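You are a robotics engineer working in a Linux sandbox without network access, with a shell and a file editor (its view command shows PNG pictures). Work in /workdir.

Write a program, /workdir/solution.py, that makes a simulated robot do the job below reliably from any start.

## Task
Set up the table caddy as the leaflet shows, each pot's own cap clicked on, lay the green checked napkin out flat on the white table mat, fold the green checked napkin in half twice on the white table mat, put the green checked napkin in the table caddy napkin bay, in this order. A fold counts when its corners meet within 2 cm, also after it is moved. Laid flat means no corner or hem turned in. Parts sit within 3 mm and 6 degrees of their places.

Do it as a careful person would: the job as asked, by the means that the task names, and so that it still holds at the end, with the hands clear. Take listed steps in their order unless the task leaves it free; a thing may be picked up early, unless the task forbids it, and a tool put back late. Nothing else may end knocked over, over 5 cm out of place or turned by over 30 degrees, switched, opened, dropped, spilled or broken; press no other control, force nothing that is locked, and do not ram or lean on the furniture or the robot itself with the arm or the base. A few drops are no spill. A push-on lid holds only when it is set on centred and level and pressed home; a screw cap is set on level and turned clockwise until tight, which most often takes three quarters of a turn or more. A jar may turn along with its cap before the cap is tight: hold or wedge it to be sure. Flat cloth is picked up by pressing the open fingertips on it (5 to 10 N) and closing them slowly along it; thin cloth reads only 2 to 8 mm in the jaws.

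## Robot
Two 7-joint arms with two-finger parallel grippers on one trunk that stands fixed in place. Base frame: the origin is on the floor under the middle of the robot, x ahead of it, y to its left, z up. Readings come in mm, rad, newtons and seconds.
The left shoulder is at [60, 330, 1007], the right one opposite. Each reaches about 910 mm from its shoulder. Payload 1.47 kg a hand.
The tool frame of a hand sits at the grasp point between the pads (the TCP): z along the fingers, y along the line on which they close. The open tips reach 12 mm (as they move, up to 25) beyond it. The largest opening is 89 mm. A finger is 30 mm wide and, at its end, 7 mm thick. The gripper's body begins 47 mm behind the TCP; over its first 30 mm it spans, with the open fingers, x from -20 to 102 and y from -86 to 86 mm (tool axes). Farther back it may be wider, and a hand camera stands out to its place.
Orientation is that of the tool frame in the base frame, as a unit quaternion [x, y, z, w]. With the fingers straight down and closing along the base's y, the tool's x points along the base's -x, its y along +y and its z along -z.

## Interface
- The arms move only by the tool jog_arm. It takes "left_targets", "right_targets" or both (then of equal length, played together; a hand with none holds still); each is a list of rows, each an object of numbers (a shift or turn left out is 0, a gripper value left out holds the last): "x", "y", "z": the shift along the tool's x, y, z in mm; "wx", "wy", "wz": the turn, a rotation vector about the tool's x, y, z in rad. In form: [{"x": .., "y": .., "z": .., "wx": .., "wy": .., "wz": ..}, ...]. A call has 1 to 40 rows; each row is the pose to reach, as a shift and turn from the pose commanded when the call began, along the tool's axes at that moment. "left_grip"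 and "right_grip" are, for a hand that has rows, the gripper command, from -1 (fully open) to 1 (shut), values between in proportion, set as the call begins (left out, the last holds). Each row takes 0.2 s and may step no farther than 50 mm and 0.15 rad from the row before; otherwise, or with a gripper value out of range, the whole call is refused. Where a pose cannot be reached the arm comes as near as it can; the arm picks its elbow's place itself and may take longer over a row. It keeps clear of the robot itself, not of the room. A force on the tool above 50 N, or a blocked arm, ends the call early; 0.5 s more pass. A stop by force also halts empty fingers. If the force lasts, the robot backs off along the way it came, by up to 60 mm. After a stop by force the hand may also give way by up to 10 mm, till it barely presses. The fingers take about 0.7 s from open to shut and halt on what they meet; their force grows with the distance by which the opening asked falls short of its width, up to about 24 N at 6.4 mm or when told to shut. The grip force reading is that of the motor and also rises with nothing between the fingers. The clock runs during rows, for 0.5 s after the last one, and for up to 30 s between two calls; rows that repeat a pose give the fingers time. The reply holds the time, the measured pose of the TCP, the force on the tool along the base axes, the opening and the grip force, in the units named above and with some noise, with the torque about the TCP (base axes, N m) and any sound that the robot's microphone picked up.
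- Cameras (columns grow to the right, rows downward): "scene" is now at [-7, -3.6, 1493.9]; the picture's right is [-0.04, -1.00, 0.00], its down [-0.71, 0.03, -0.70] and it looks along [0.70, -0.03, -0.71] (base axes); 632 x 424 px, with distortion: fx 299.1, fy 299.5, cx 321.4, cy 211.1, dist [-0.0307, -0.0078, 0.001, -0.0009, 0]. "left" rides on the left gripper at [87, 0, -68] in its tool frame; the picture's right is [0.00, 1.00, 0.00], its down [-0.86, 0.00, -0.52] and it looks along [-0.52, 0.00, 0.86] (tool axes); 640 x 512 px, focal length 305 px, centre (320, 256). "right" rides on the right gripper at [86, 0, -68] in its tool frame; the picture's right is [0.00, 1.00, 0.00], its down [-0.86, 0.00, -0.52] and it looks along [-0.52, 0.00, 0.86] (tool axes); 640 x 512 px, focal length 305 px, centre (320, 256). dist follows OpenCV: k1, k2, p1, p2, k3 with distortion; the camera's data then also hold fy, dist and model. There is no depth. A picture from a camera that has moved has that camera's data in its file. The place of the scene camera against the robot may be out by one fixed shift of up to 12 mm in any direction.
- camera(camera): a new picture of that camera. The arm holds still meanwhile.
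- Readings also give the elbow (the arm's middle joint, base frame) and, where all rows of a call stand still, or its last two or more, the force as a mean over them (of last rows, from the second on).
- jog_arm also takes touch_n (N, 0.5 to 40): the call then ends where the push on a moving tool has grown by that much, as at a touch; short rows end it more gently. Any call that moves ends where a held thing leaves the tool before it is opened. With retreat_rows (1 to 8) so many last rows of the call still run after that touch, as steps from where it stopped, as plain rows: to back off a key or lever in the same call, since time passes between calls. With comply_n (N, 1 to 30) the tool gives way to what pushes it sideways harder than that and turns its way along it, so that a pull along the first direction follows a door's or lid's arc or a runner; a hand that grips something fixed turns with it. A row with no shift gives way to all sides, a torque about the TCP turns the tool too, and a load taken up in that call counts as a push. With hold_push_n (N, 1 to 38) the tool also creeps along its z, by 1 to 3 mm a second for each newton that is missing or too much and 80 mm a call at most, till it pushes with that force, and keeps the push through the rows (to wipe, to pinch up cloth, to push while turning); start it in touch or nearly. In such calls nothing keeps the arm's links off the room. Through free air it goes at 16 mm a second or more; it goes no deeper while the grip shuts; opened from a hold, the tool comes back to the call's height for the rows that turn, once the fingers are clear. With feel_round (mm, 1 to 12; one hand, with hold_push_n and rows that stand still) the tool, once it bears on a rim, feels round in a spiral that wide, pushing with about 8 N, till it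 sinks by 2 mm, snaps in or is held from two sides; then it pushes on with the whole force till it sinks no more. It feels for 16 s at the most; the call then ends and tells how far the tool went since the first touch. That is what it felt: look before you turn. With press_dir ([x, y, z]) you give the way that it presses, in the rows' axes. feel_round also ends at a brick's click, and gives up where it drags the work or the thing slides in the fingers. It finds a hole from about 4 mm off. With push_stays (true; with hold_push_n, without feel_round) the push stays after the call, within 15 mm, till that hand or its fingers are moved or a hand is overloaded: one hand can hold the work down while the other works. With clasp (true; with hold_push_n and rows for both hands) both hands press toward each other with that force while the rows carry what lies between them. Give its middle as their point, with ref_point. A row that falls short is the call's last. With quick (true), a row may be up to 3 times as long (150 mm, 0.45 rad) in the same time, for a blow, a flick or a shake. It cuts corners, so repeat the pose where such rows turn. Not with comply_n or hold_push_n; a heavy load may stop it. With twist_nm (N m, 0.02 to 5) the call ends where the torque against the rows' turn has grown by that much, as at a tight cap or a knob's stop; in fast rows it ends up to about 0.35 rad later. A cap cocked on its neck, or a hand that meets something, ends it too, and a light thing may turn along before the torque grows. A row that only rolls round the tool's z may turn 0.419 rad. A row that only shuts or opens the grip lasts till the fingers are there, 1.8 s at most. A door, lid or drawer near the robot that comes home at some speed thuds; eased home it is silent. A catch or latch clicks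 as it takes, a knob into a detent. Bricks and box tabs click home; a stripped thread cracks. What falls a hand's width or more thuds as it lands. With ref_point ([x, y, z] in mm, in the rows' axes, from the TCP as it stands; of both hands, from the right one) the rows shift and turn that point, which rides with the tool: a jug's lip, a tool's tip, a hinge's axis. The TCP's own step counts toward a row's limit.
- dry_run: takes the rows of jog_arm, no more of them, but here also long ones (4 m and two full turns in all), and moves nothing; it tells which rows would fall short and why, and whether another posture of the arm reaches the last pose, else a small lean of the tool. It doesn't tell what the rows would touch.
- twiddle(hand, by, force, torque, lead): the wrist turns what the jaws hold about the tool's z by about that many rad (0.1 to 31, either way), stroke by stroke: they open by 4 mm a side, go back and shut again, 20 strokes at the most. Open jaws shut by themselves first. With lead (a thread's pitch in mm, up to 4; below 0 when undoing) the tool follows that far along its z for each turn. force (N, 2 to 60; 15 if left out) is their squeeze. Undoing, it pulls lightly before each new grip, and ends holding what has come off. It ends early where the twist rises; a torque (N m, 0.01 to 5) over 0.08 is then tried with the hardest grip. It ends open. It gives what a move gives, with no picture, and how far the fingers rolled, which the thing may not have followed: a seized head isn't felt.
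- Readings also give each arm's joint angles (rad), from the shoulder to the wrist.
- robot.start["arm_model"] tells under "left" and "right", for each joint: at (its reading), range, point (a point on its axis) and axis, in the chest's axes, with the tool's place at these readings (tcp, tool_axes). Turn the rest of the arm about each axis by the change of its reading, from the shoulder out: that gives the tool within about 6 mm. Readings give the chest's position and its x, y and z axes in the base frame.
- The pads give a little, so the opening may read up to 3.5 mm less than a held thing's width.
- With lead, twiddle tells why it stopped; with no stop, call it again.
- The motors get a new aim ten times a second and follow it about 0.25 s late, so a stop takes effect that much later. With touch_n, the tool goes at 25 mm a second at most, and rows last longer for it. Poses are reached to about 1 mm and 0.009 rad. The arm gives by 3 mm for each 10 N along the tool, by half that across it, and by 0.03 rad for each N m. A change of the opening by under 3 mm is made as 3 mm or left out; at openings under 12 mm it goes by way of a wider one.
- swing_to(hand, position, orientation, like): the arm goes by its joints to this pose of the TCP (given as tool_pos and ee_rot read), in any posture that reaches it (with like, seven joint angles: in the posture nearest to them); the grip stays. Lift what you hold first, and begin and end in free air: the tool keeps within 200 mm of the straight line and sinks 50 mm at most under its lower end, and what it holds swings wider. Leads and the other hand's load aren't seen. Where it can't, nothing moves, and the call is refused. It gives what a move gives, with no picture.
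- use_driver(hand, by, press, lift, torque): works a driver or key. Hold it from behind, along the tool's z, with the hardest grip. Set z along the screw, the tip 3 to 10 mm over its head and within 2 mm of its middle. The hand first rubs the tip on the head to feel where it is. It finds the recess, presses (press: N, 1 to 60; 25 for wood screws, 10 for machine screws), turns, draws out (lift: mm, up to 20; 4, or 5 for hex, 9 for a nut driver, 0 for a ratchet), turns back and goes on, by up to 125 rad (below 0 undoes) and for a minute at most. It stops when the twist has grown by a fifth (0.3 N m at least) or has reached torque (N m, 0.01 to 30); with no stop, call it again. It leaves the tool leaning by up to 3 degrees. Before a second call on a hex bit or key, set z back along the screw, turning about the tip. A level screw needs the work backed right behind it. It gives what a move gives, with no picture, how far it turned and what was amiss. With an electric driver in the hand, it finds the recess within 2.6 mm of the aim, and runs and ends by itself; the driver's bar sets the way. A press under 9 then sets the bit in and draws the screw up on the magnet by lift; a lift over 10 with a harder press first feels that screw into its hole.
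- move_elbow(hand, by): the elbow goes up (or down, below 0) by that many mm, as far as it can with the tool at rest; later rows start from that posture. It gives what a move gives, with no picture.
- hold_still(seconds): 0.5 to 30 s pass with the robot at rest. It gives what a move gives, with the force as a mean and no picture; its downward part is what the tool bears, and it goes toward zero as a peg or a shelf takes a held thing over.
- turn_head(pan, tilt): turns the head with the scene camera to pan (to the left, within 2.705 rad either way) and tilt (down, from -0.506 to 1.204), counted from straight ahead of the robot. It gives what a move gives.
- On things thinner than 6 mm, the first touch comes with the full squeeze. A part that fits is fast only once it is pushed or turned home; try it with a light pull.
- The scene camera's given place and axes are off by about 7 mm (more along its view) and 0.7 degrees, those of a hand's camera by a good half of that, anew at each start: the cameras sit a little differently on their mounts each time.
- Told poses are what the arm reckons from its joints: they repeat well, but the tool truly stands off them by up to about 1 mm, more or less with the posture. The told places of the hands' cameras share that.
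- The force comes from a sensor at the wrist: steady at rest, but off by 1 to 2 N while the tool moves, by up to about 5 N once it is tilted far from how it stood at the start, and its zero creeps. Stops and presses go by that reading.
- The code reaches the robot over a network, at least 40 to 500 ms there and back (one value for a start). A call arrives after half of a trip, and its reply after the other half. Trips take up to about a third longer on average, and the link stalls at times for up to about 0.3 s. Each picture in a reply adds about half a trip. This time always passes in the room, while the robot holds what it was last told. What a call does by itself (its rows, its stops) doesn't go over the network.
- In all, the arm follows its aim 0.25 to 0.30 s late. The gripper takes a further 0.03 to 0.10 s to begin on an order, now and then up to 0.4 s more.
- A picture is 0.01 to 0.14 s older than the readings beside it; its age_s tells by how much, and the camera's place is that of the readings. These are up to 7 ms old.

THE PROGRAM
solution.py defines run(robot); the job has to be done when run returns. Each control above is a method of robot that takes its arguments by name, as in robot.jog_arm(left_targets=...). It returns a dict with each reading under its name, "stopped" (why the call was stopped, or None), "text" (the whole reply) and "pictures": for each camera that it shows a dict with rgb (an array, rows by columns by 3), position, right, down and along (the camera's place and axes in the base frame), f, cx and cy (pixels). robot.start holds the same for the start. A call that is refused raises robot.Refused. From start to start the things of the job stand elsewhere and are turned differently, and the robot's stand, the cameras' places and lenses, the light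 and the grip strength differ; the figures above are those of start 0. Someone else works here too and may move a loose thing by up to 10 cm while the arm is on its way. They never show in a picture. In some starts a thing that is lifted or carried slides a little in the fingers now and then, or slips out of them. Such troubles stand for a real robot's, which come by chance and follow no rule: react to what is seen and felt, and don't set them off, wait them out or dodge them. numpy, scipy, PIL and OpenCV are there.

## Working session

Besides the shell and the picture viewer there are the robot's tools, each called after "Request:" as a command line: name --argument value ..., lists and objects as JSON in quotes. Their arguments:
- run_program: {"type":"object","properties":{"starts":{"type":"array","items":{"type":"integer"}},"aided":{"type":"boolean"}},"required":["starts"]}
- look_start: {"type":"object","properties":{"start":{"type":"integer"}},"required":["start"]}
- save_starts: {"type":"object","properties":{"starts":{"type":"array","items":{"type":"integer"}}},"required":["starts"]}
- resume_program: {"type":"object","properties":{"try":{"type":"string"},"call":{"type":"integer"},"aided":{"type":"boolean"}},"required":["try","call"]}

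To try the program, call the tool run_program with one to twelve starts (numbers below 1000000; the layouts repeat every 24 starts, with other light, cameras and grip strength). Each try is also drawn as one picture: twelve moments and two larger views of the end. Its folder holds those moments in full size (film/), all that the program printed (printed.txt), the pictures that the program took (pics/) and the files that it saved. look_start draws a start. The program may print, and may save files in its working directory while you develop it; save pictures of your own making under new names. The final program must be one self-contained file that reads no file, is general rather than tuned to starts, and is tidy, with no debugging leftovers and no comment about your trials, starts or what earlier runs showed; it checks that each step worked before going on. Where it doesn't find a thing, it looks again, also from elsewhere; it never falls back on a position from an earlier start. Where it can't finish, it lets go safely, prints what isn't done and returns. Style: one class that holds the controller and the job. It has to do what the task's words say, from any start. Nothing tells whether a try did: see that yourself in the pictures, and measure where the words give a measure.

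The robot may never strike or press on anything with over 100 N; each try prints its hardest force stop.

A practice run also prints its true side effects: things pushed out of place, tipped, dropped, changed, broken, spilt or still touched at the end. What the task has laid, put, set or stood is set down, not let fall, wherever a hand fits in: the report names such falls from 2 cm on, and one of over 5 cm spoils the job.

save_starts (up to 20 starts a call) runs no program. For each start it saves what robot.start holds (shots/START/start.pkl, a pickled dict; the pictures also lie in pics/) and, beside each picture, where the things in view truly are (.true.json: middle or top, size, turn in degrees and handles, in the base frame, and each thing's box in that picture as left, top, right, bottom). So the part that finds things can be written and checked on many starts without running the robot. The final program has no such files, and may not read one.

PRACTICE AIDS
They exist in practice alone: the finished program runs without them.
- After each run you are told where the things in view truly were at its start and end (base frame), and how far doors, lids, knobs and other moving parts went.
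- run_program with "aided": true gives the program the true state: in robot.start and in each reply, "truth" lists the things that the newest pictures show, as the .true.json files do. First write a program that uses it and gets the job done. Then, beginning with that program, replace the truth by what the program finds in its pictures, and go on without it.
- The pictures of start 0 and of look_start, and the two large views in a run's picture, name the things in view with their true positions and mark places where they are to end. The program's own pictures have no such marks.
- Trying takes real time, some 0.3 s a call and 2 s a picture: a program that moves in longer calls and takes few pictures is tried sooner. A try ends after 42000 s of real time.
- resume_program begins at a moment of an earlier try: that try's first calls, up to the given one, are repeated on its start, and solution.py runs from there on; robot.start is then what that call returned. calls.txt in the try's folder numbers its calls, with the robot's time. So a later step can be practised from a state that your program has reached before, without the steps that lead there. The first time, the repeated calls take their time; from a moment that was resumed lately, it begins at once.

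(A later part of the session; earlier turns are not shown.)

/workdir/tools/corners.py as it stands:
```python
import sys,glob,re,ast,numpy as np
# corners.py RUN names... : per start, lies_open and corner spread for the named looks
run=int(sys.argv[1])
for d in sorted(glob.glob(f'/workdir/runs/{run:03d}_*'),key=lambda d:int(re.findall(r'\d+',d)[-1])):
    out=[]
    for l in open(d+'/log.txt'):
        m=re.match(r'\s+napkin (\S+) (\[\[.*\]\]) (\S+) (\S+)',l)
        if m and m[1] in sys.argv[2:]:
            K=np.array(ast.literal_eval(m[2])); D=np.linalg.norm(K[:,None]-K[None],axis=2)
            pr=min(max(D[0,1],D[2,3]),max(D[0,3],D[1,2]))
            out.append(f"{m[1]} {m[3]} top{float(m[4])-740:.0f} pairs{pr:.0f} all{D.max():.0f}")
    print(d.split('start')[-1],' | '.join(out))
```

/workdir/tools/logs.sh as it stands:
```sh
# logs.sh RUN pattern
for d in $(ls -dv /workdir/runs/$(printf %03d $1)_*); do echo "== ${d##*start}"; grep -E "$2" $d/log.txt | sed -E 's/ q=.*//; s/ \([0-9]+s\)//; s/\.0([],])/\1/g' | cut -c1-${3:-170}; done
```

Request:
run_program --starts '[0,1,2,3,4,5,6,7,8,9,10,11]' --aided true

```text
start 0: the program ran to its end; ended at 360 s after 144 calls; force stops 0; side effects: none; picture: runs/024_start0/film.png
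truly, at the start (base frame, mm): wooden table caddy middle [688.0, -230.0, 756.0], turned -96.0 degrees; salt cellar middle [579.0, -414.0, 778.0], turned 173.0 degrees; pepper pot middle [648.0, -422.0, 778.0], turned 173.0 degrees; toothpick pot middle [718.0, -430.0, 778.0], turned 173.0 degrees; white pot cap middle [640.0, -492.0, 755.0], turned 173.0 degrees; red pot cap middle [709.0, -500.0, 755.0], turned 173.0 degrees; green pot cap middle [570.0, -484.0, 755.0], turned 173.0 degrees; green checked napkin middle [688.0, 350.0, 759.0], its own corners [[692.0, 364.0, 741.0], [604.0, 409.0, 741.0], [657.0, 300.0, 741.0], [834.0, 322.0, 741.0]], 25% lying open; white table mat top [735.0, 79.0, 740.0], turned -90.0 degrees; table caddy napkin bay top [721.0, -233.0, 746.0], turned -96.0 degrees
truly, at the end (base frame, mm): wooden table caddy middle [688.0, -230.0, 756.0], turned -96.0 degrees; salt cellar middle [579.0, -414.0, 778.0], turned 173.0 degrees; pepper pot middle [648.0, -422.0, 778.0], turned 173.0 degrees; toothpick pot middle [718.0, -430.0, 778.0], turned 173.0 degrees; white pot cap middle [640.0, -492.0, 755.0], turned 173.0 degrees; red pot cap middle [709.0, -500.0, 755.0], turned 173.0 degrees; green pot cap middle [570.0, -484.0, 755.0], turned 173.0 degrees; green checked napkin middle [725.0, -230.0, 748.0], its own corners [[806.0, -158.0, 752.0], [804.0, -152.0, 752.0], [805.0, -153.0, 748.0], [806.0, -153.0, 747.0]], 27% lying open; white table mat top [735.0, 79.0, 740.0], turned -90.0 degrees; table caddy napkin bay top [721.0, -233.0, 746.0], turned -96.0 degrees; little grey board middle [644.0, -457.0, 744.0], turned -97.0 degrees; table caddy leaflet middle [1026.0, -142.0, 873.0], turned -98.0 degrees

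start 1: the program ran to its end; ended at 330 s after 144 calls; force stops 0; side effects: none; picture: runs/024_start1/film.png
truly, at the start (base frame, mm): wooden table caddy middle [696.0, -240.0, 756.0], turned -78.0 degrees; salt cellar middle [605.0, -418.0, 778.0], turned 180.0 degrees; pepper pot middle [675.0, -418.0, 778.0], turned 180.0 degrees; toothpick pot middle [745.0, -418.0, 778.0], turned 180.0 degrees; white pot cap middle [675.0, -488.0, 755.0], turned 180.0 degrees; red pot cap middle [745.0, -488.0, 755.0], turned 180.0 degrees; green pot cap middle [605.0, -488.0, 755.0], turned 180.0 degrees; green checked napkin middle [688.0, 350.0, 759.0], its own corners [[692.0, 364.0, 741.0], [604.0, 409.0, 741.0], [657.0, 300.0, 741.0], [834.0, 322.0, 741.0]], 25% lying open; white table mat top [735.0, 79.0, 740.0], turned -90.0 degrees; table caddy napkin bay top [728.0, -233.0, 746.0], turned -78.0 degrees
truly, at the end (base frame, mm): wooden table caddy middle [696.0, -240.0, 756.0], turned -78.0 degrees; salt cellar middle [605.0, -418.0, 778.0], turned 180.0 degrees; pepper pot middle [675.0, -418.0, 778.0], turned 180.0 degrees; toothpick pot middle [745.0, -418.0, 778.0], turned 180.0 degrees; white pot cap middle [675.0, -488.0, 755.0], turned 180.0 degrees; red pot cap middle [745.0, -488.0, 755.0], turned 180.0 degrees; green pot cap middle [605.0, -488.0, 755.0], turned 180.0 degrees; green checked napkin middle [712.0, -187.0, 761.0], its own corners [[813.0, -160.0, 748.0], [634.0, -95.0, 780.0], [588.0, -125.0, 747.0], [798.0, -134.0, 747.0]], 28% lying open; white table mat top [735.0, 79.0, 740.0], turned -90.0 degrees; table caddy napkin bay top [728.0, -233.0, 746.0], turned -78.0 degrees; little grey board middle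 [675.0, -453.0, 744.0], turned -90.0 degrees

start 2: the program ran to its end; ended at 339 s after 144 calls; force stops 0; side effects: none; picture: runs/024_start2/film.png
truly, at the start (base frame, mm): wooden table caddy middle [729.0, -226.0, 756.0], turned -98.0 degrees; salt cellar middle [620.0, -430.0, 778.0], turned -173.0 degrees; pepper pot middle [689.0, -422.0, 778.0], turned -173.0 degrees; toothpick pot middle [759.0, -414.0, 778.0], turned -173.0 degrees; white pot cap middle [697.0, -491.0, 755.0], turned -173.0 degrees; red pot cap middle [767.0, -483.0, 755.0], turned -173.0 degrees; green pot cap middle [628.0, -499.0, 755.0], turned -173.0 degrees; green checked napkin middle [688.0, 350.0, 759.0], its own corners [[692.0, 364.0, 741.0], [604.0, 409.0, 741.0], [657.0, 300.0, 741.0], [834.0, 322.0, 741.0]], 25% lying open; white table mat top [735.0, 79.0, 740.0], turned -90.0 degrees; table caddy napkin bay top [762.0, -231.0, 746.0], turned -98.0 degrees
truly, at the end (base frame, mm): wooden table caddy middle [729.0, -226.0, 756.0], turned -98.0 degrees; salt cellar middle [620.0, -430.0, 778.0], turned -173.0 degrees; pepper pot middle [689.0, -422.0, 778.0], turned -173.0 degrees; toothpick pot middle [759.0, -414.0, 778.0], turned -173.0 degrees; white pot cap middle [697.0, -491.0, 755.0], turned -173.0 degrees; red pot cap middle [767.0, -483.0, 755.0], turned -173.0 degrees; green pot cap middle [628.0, -499.0, 755.0], turned -173.0 degrees; green checked napkin middle [753.0, -180.0, 765.0], its own corners [[872.0, -186.0, 751.0], [684.0, -57.0, 747.0], [716.0, -109.0, 741.0], [836.0, -146.0, 753.0]], 29% lying open; white table mat top [735.0, 79.0, 740.0], turned -90.0 degrees; table caddy napkin bay top [762.0, -231.0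, 746.0], turned -98.0 degrees; little grey board middle [693.0, -457.0, 744.0], turned -83.0 degrees

start 3: the program ran to its end; ended at 315 s after 144 calls; force stops 0; side effects: none; picture: runs/024_start3/film.png
truly, at the start (base frame, mm): wooden table caddy middle [700.0, -219.0, 756.0], turned -100.0 degrees; salt cellar middle [574.0, -427.0, 778.0], turned -173.0 degrees; pepper pot middle [644.0, -418.0, 778.0], turned -173.0 degrees; toothpick pot middle [713.0, -410.0, 778.0], turned -173.0 degrees; white pot cap middle [652.0, -488.0, 755.0], turned -173.0 degrees; red pot cap middle [722.0, -479.0, 755.0], turned -173.0 degrees; green pot cap middle [583.0, -496.0, 755.0], turned -173.0 degrees; green checked napkin middle [688.0, 350.0, 759.0], its own corners [[692.0, 364.0, 741.0], [604.0, 409.0, 741.0], [657.0, 300.0, 741.0], [834.0, 322.0, 741.0]], 25% lying open; white table mat top [735.0, 79.0, 740.0], turned -90.0 degrees; table caddy napkin bay top [733.0, -225.0, 746.0], turned -100.0 degrees
truly, at the end (base frame, mm): wooden table caddy middle [700.0, -219.0, 756.0], turned -100.0 degrees; salt cellar middle [574.0, -427.0, 778.0], turned -173.0 degrees; pepper pot middle [644.0, -418.0, 778.0], turned -173.0 degrees; toothpick pot middle [713.0, -410.0, 778.0], turned -173.0 degrees; white pot cap middle [652.0, -488.0, 755.0], turned -173.0 degrees; red pot cap middle [722.0, -479.0, 755.0], turned -173.0 degrees; green pot cap middle [583.0, -496.0, 755.0], turned -173.0 degrees; green checked napkin middle [733.0, -225.0, 748.0], its own corners [[817.0, -158.0, 751.0], [819.0, -156.0, 749.0], [822.0, -154.0, 748.0], [822.0, -155.0, 747.0]], 26% lying open; white table mat top [735.0, 79.0, 740.0],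 turned -90.0 degrees; table caddy napkin bay top [733.0, -225.0, 746.0], turned -100.0 degrees; little grey board middle [648.0, -453.0, 744.0], turned -83.0 degrees; table caddy leaflet middle [1040.0, -85.0, 873.0], turned -97.0 degrees

start 4: the program ran to its end; ended at 336 s after 144 calls; force stops 0; side effects: none; picture: runs/024_start4/film.png
truly, at the start (base frame, mm): wooden table caddy middle [713.0, -215.0, 756.0], turned -83.0 degrees; salt cellar middle [606.0, -400.0, 778.0], turned 166.0 degrees; pepper pot middle [673.0, -417.0, 778.0], turned 166.0 degrees; toothpick pot middle [741.0, -434.0, 778.0], turned 166.0 degrees; white pot cap middle [656.0, -485.0, 755.0], turned 166.0 degrees; red pot cap middle [724.0, -502.0, 755.0], turned 166.0 degrees; green pot cap middle [589.0, -468.0, 755.0], turned 166.0 degrees; green checked napkin middle [688.0, 350.0, 759.0], its own corners [[692.0, 364.0, 741.0], [604.0, 409.0, 741.0], [657.0, 300.0, 741.0], [834.0, 322.0, 741.0]], 25% lying open; white table mat top [735.0, 79.0, 740.0], turned -90.0 degrees; table caddy napkin bay top [746.0, -210.0, 746.0], turned -83.0 degrees
truly, at the end (base frame, mm): wooden table caddy middle [713.0, -215.0, 756.0], turned -83.0 degrees; salt cellar middle [606.0, -400.0, 778.0], turned 166.0 degrees; pepper pot middle [673.0, -417.0, 778.0], turned 166.0 degrees; toothpick pot middle [741.0, -434.0, 778.0], turned 166.0 degrees; white pot cap middle [656.0, -485.0, 755.0], turned 166.0 degrees; red pot cap middle [724.0, -502.0, 755.0], turned 166.0 degrees; green pot cap middle [589.0, -468.0, 755.0], turned 166.0 degrees; green checked napkin middle [754.0, -207.0, 748.0], its own corners [[827.0, -123.0, 749.0], [821.0,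 -120.0, 749.0], [822.0, -117.0, 748.0], [819.0, -117.0, 747.0]], 26% lying open; white table mat top [735.0, 79.0, 740.0], turned -90.0 degrees; table caddy napkin bay top [745.0, -211.0, 746.0], turned -83.0 degrees; little grey board middle [665.0, -451.0, 744.0], turned -104.0 degrees; table caddy leaflet middle [1021.0, -103.0, 873.0], turned -100.0 degrees

start 5: the program ran to its end; ended at 329 s after 144 calls; force stops 0; side effects: none; picture: runs/024_start5/film.png
truly, at the start (base frame, mm): wooden table caddy middle [733.0, -250.0, 756.0], turned -91.0 degrees; salt cellar middle [605.0, -418.0, 778.0], turned 180.0 degrees; pepper pot middle [675.0, -418.0, 778.0], turned 180.0 degrees; toothpick pot middle [745.0, -418.0, 778.0], turned 180.0 degrees; white pot cap middle [675.0, -488.0, 755.0], turned 180.0 degrees; red pot cap middle [745.0, -488.0, 755.0], turned 180.0 degrees; green pot cap middle [605.0, -488.0, 755.0], turned 180.0 degrees; green checked napkin middle [688.0, 350.0, 759.0], its own corners [[692.0, 364.0, 741.0], [604.0, 409.0, 741.0], [657.0, 300.0, 741.0], [834.0, 322.0, 741.0]], 25% lying open; white table mat top [735.0, 79.0, 740.0], turned -90.0 degrees; table caddy napkin bay top [766.0, -250.0, 746.0], turned -91.0 degrees; little grey board middle [675.0, -453.0, 744.0], turned -90.0 degrees
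truly, at the end (base frame, mm): wooden table caddy middle [733.0, -250.0, 756.0], turned -91.0 degrees; salt cellar middle [605.0, -418.0, 778.0], turned 180.0 degrees; pepper pot middle [675.0, -418.0, 778.0], turned 180.0 degrees; toothpick pot middle [745.0, -418.0, 778.0], turned 180.0 degrees; white pot cap middle [675.0, -488.0, 755.0], turned 180.0 degrees; red pot cap middle [745.0, -488.0, 755.0], turned 180.0 degrees; green pot cap middle [605.0, -488.0, 755.0], turned 180.0 degrees; green checked napkin middle [768.0, -246.0, 750.0], its own corners [[856.0, -178.0, 750.0], [852.0, -173.0, 747.0], [822.0, -167.0, 747.0], [820.0, -172.0, 747.0]], 25% lying open; white table mat top [735.0, 79.0, 740.0], turned -90.0 degrees; table caddy napkin bay top [766.0, -250.0, 746.0], turned -91.0 degrees; little grey board middle [675.0, -453.0, 744.0], turned -90.0 degrees

start 6: the program ran to its end; ended at 325 s after 144 calls; force stops 0; side effects: none; picture: runs/024_start6/film.png
truly, at the start (base frame, mm): wooden table caddy middle [692.0, -217.0, 756.0], turned -82.0 degrees; salt cellar middle [600.0, -424.0, 778.0], turned -178.0 degrees; pepper pot middle [670.0, -422.0, 778.0], turned -178.0 degrees; toothpick pot middle [740.0, -420.0, 778.0], turned -178.0 degrees; white pot cap middle [672.0, -492.0, 755.0], turned -178.0 degrees; red pot cap middle [742.0, -490.0, 755.0], turned -178.0 degrees; green pot cap middle [602.0, -494.0, 755.0], turned -178.0 degrees; green checked napkin middle [688.0, 350.0, 759.0], its own corners [[692.0, 364.0, 741.0], [604.0, 409.0, 741.0], [657.0, 300.0, 741.0], [834.0, 322.0, 741.0]], 25% lying open; white table mat top [735.0, 79.0, 740.0], turned -90.0 degrees; table caddy napkin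 bay top [725.0, -213.0, 746.0], turned -82.0 degrees
truly, at the end (base frame, mm): wooden table caddy middle [692.0, -217.0, 756.0], turned -82.0 degrees; salt cellar middle [600.0, -424.0, 778.0], turned -178.0 degrees; pepper pot middle [670.0, -422.0, 778.0], turned -178.0 degrees; toothpick pot middle [740.0, -420.0, 778.0], turned -178.0 degrees; white pot cap middle [672.0, -492.0, 755.0], turned -178.0 degrees; red pot cap middle [742.0, -490.0, 755.0], turned -178.0 degrees; green pot cap middle [602.0, -494.0, 755.0], turned -178.0 degrees; green checked napkin middle [725.0, -213.0, 753.0], its own corners [[794.0, -140.0, 750.0], [788.0, -134.0, 749.0], [775.0, -110.0, 747.0], [791.0, -120.0, 747.0]], 25% lying open; white table mat top [735.0, 79.0, 740.0], turned -90.0 degrees; table caddy napkin bay top [725.0, -213.0, 746.0], turned -82.0 degrees; little grey board middle [671.0, -457.0, 744.0], turned -88.0 degrees; table caddy leaflet middle [1018.0, -93.0, 873.0], turned -97.0 degrees

start 7: the program ran to its end; ended at 321 s after 144 calls; force stops 0; side effects: none; picture: runs/024_start7/film.png
truly, at the start (base frame, mm): wooden table caddy middle [702.0, -218.0, 756.0], turned -71.0 degrees; salt cellar middle [603.0, -422.0, 778.0], turned -176.0 degrees; pepper pot middle [673.0, -418.0, 778.0], turned -176.0 degrees; toothpick pot middle [743.0, -413.0, 778.0], turned -176.0 degrees; white pot cap middle [678.0, -487.0, 755.0], turned -176.0 degrees; red pot cap middle [748.0, -483.0, 755.0], turned -176.0 degrees; green pot cap middle [608.0, -492.0, 755.0], turned -176.0 degrees; green checked napkin middle [688.0, 350.0, 759.0], its own corners [[692.0, 364.0, 741.0], [604.0, 409.0, 741.0], [657.0, 300.0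, 741.0], [834.0, 322.0, 741.0]], 25% lying open; white table mat top [735.0, 79.0, 740.0], turned -90.0 degrees; table caddy napkin bay top [733.0, -208.0, 746.0], turned -71.0 degrees
truly, at the end (base frame, mm): wooden table caddy middle [702.0, -218.0, 756.0], turned -71.0 degrees; salt cellar middle [603.0, -422.0, 778.0], turned -176.0 degrees; pepper pot middle [673.0, -418.0, 778.0], turned -176.0 degrees; toothpick pot middle [743.0, -413.0, 778.0], turned -176.0 degrees; white pot cap middle [678.0, -487.0, 755.0], turned -176.0 degrees; red pot cap middle [748.0, -483.0, 755.0], turned -176.0 degrees; green pot cap middle [608.0, -492.0, 755.0], turned -176.0 degrees; green checked napkin middle [747.0, -205.0, 749.0], its own corners [[810.0, -116.0, 756.0], [809.0, -113.0, 747.0], [772.0, -90.0, 747.0], [789.0, -103.0, 747.0]], 28% lying open; white table mat top [735.0, 79.0, 740.0], turned -90.0 degrees; table caddy napkin bay top [733.0, -208.0, 746.0], turned -71.0 degrees; little grey board middle [675.0, -452.0, 744.0], turned -86.0 degrees; table caddy leaflet middle [1036.0, -120.0, 873.0], turned -98.0 degrees

start 8: the program ran to its end; ended at 344 s after 144 calls; force stops 0; side effects: none; picture: runs/024_start8/film.png
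truly, at the start (base frame, mm): wooden table caddy middle [725.0, -229.0, 756.0], turned -82.0 degrees; salt cellar middle [621.0, -428.0, 778.0], turned -172.0 degrees; pepper pot middle [691.0, -419.0, 778.0], turned -172.0 degrees; toothpick pot middle [760.0, -409.0, 778.0], turned -172.0 degrees; white pot cap middle [700.0, -488.0, 755.0], turned -172.0 degrees; red pot cap middle [770.0, -478.0, 755.0], turned -172.0 degrees; green pot cap middle [631.0, -498.0, 755.0], turned -172.0 degrees; green checked napkin middle [688.0, 350.0, 759.0], its own corners [[692.0, 364.0, 741.0], [604.0, 409.0, 741.0], [657.0, 300.0, 741.0], [834.0, 322.0, 741.0]], 25% lying open; white table mat top [735.0, 79.0, 740.0], turned -90.0 degrees; table caddy napkin bay top [758.0, -224.0, 746.0], turned -82.0 degrees
truly, at the end (base frame, mm): wooden table caddy middle [725.0, -229.0, 756.0], turned -82.0 degrees; salt cellar middle [621.0, -428.0, 778.0], turned -172.0 degrees; pepper pot middle [691.0, -419.0, 778.0], turned -172.0 degrees; toothpick pot middle [760.0, -409.0, 778.0], turned -172.0 degrees; white pot cap middle [700.0, -488.0, 755.0], turned -172.0 degrees; red pot cap middle [770.0, -478.0, 755.0], turned -172.0 degrees; green pot cap middle [631.0, -498.0, 755.0], turned -172.0 degrees; green checked napkin middle [768.0, -223.0, 752.0], its own corners [[853.0, -167.0, 747.0], [852.0, -165.0, 747.0], [842.0, -129.0, 747.0], [822.0, -132.0, 747.0]], 26% lying open; white table mat top [735.0, 79.0, 740.0], turned -90.0 degrees; table caddy napkin bay top [758.0, -224.0, 746.0], turned -82.0 degrees; little grey board middle [696.0, -453.0, 744.0], turned -82.0 degrees

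start 9: the program ran to its end; ended at 71 s after 28 calls; force stops 0; side effects: green napkin is still touched; picture: runs/024_start9/film.png
truly, at the start (base frame, mm): wooden table caddy middle [723.0, -243.0, 756.0], turned -93.0 degrees; salt cellar middle [581.0, -423.0, 778.0], turned 180.0 degrees; pepper pot middle [651.0, -423.0, 778.0], turned 180.0 degrees; toothpick pot middle [721.0, -423.0, 778.0], turned 180.0 degrees; white pot cap middle [650.0, -493.0, 755.0], turned 180.0 degrees; red pot cap middle [720.0, -493.0, 755.0], turned 180.0 degrees; green pot cap middle [580.0, -493.0, 755.0], turned 180.0 degrees; green checked napkin middle [688.0, 350.0, 759.0], its own corners [[692.0, 364.0, 741.0], [604.0, 409.0, 741.0], [657.0, 300.0, 741.0], [834.0, 322.0, 741.0]], 25% lying open; white table mat top [735.0, 79.0, 740.0], turned -90.0 degrees; table caddy napkin bay top [756.0, -245.0, 746.0], turned -93.0 degrees
truly, at the end (base frame, mm): wooden table caddy middle [723.0, -243.0, 756.0], turned -93.0 degrees; salt cellar middle [581.0, -423.0, 778.0], turned 180.0 degrees; pepper pot middle [651.0, -423.0, 778.0], turned 180.0 degrees; toothpick pot middle [721.0, -423.0, 778.0], turned 180.0 degrees; white pot cap middle [650.0, -493.0, 755.0], turned 180.0 degrees; red pot cap middle [720.0, -493.0, 755.0], turned 180.0 degrees; green pot cap middle [580.0, -493.0, 755.0], turned 180.0 degrees; green checked napkin middle [586.0, 306.0, 865.0], its own corners [[567.0, 322.0, 785.0], [614.0, 183.0, 741.0], [593.0, 334.0, 770.0], [621.0, 348.0, 1042.0]], 16% lying open; white table mat top [735.0, 79.0, 740.0], turned -90.0 degrees; table caddy napkin bay top [756.0, -245.0, 746.0], turned -93.0 degrees
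CRASH he fingers')
RuntimeError: the napkin is not in the fingers

start 10: the program ran to its end; ended at 46 s after 21 calls; force stops 0; side effects: green napkin is still touched; picture: runs/024_start10/film.png
truly, at the start (base frame, mm): wooden table caddy middle [707.0, -222.0, 756.0], turned -91.0 degrees; salt cellar middle [612.0, -418.0, 778.0], turned 177.0 degrees; pepper pot middle [682.0, -421.0, 778.0], turned 177.0 degrees; toothpick pot middle [752.0, -425.0, 778.0], turned 177.0 degrees; white pot cap middle [679.0, -491.0, 755.0], turned 177.0 degrees; red pot cap middle [749.0, -495.0, 755.0], turned 177.0 degrees; green pot cap middle [609.0, -488.0, 755.0], turned 177.0 degrees; green checked napkin middle [688.0, 350.0, 759.0], its own corners [[692.0, 364.0, 741.0], [604.0, 409.0, 741.0], [657.0, 300.0, 741.0], [834.0, 322.0, 741.0]], 25% lying open; white table mat top [735.0, 79.0, 740.0], turned -90.0 degrees; table caddy napkin bay top [740.0, -222.0, 746.0], turned -91.0 degrees
truly, at the end (base frame, mm): wooden table caddy middle [707.0, -222.0, 756.0], turned -91.0 degrees; salt cellar middle [612.0, -418.0, 778.0], turned 177.0 degrees; pepper pot middle [682.0, -421.0, 778.0], turned 177.0 degrees; toothpick pot middle [752.0, -425.0, 778.0], turned 177.0 degrees; white pot cap middle [679.0, -491.0, 755.0], turned 177.0 degrees; red pot cap middle [749.0, -495.0, 755.0], turned 177.0 degrees; green pot cap middle [609.0, -488.0, 755.0], turned 177.0 degrees; green checked napkin middle [666.0, 184.0, 754.0], its own corners [[627.0, 151.0, 743.0], [741.0, -30.0, 741.0], [649.0, 181.0, 741.0], [664.0, 377.0, 764.0]], 48% lying open; white table mat top [735.0, 79.0, 740.0], turned -90.0 degrees; table caddy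 napkin bay top [740.0, -222.0, 746.0], turned -91.0 degrees
CRASH  is out of reach')
RuntimeError: the napkin is out of reach

start 11: the program ran to its end; ended at 340 s after 144 calls; force stops 0; side effects: none; picture: runs/024_start11/film.png
truly, at the start (base frame, mm): wooden table caddy middle [711.0, -233.0, 756.0], turned -84.0 degrees; salt cellar middle [590.0, -408.0, 778.0], turned 171.0 degrees; pepper pot middle [659.0, -419.0, 778.0], turned 171.0 degrees; toothpick pot middle [728.0, -429.0, 778.0], turned 171.0 degrees; white pot cap middle [649.0, -488.0, 755.0], turned 171.0 degrees; red pot cap middle [718.0, -498.0, 755.0], turned 171.0 degrees; green pot cap middle [579.0, -478.0, 755.0], turned 171.0 degrees; green checked napkin middle [688.0, 350.0, 759.0], its own corners [[692.0, 364.0, 741.0], [604.0, 409.0, 741.0], [657.0, 300.0, 741.0], [834.0, 322.0, 741.0]], 25% lying open; white table mat top [735.0, 79.0, 740.0], turned -90.0 degrees; table caddy napkin bay top [744.0, -229.0, 746.0], turned -84.0 degrees
truly, at the end (base frame, mm): wooden table caddy middle [711.0, -233.0, 756.0], turned -84.0 degrees; salt cellar middle [590.0, -408.0, 778.0], turned 171.0 degrees; pepper pot middle [659.0, -419.0, 778.0], turned 171.0 degrees; toothpick pot middle [728.0, -429.0, 778.0], turned 171.0 degrees; white pot cap middle [649.0, -488.0, 755.0], turned 171.0 degrees; red pot cap middle [718.0, -498.0, 755.0], turned 171.0 degrees; green pot cap middle [579.0, -478.0, 755.0], turned 171.0 degrees; green checked napkin middle [745.0, -231.0, 749.0], its own corners [[813.0, -163.0, 750.0], [813.0, -153.0, 749.0], [812.0, -130.0, 749.0], [810.0, -132.0, 748.0]], 27% lying open; white table mat top [735.0, 79.0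, 740.0], turned -90.0 degrees; table caddy napkin bay top [744.0, -229.0, 746.0], turned -84.0 degrees; little grey board middle [654.0, -453.0, 744.0], turned -99.0 degrees
```

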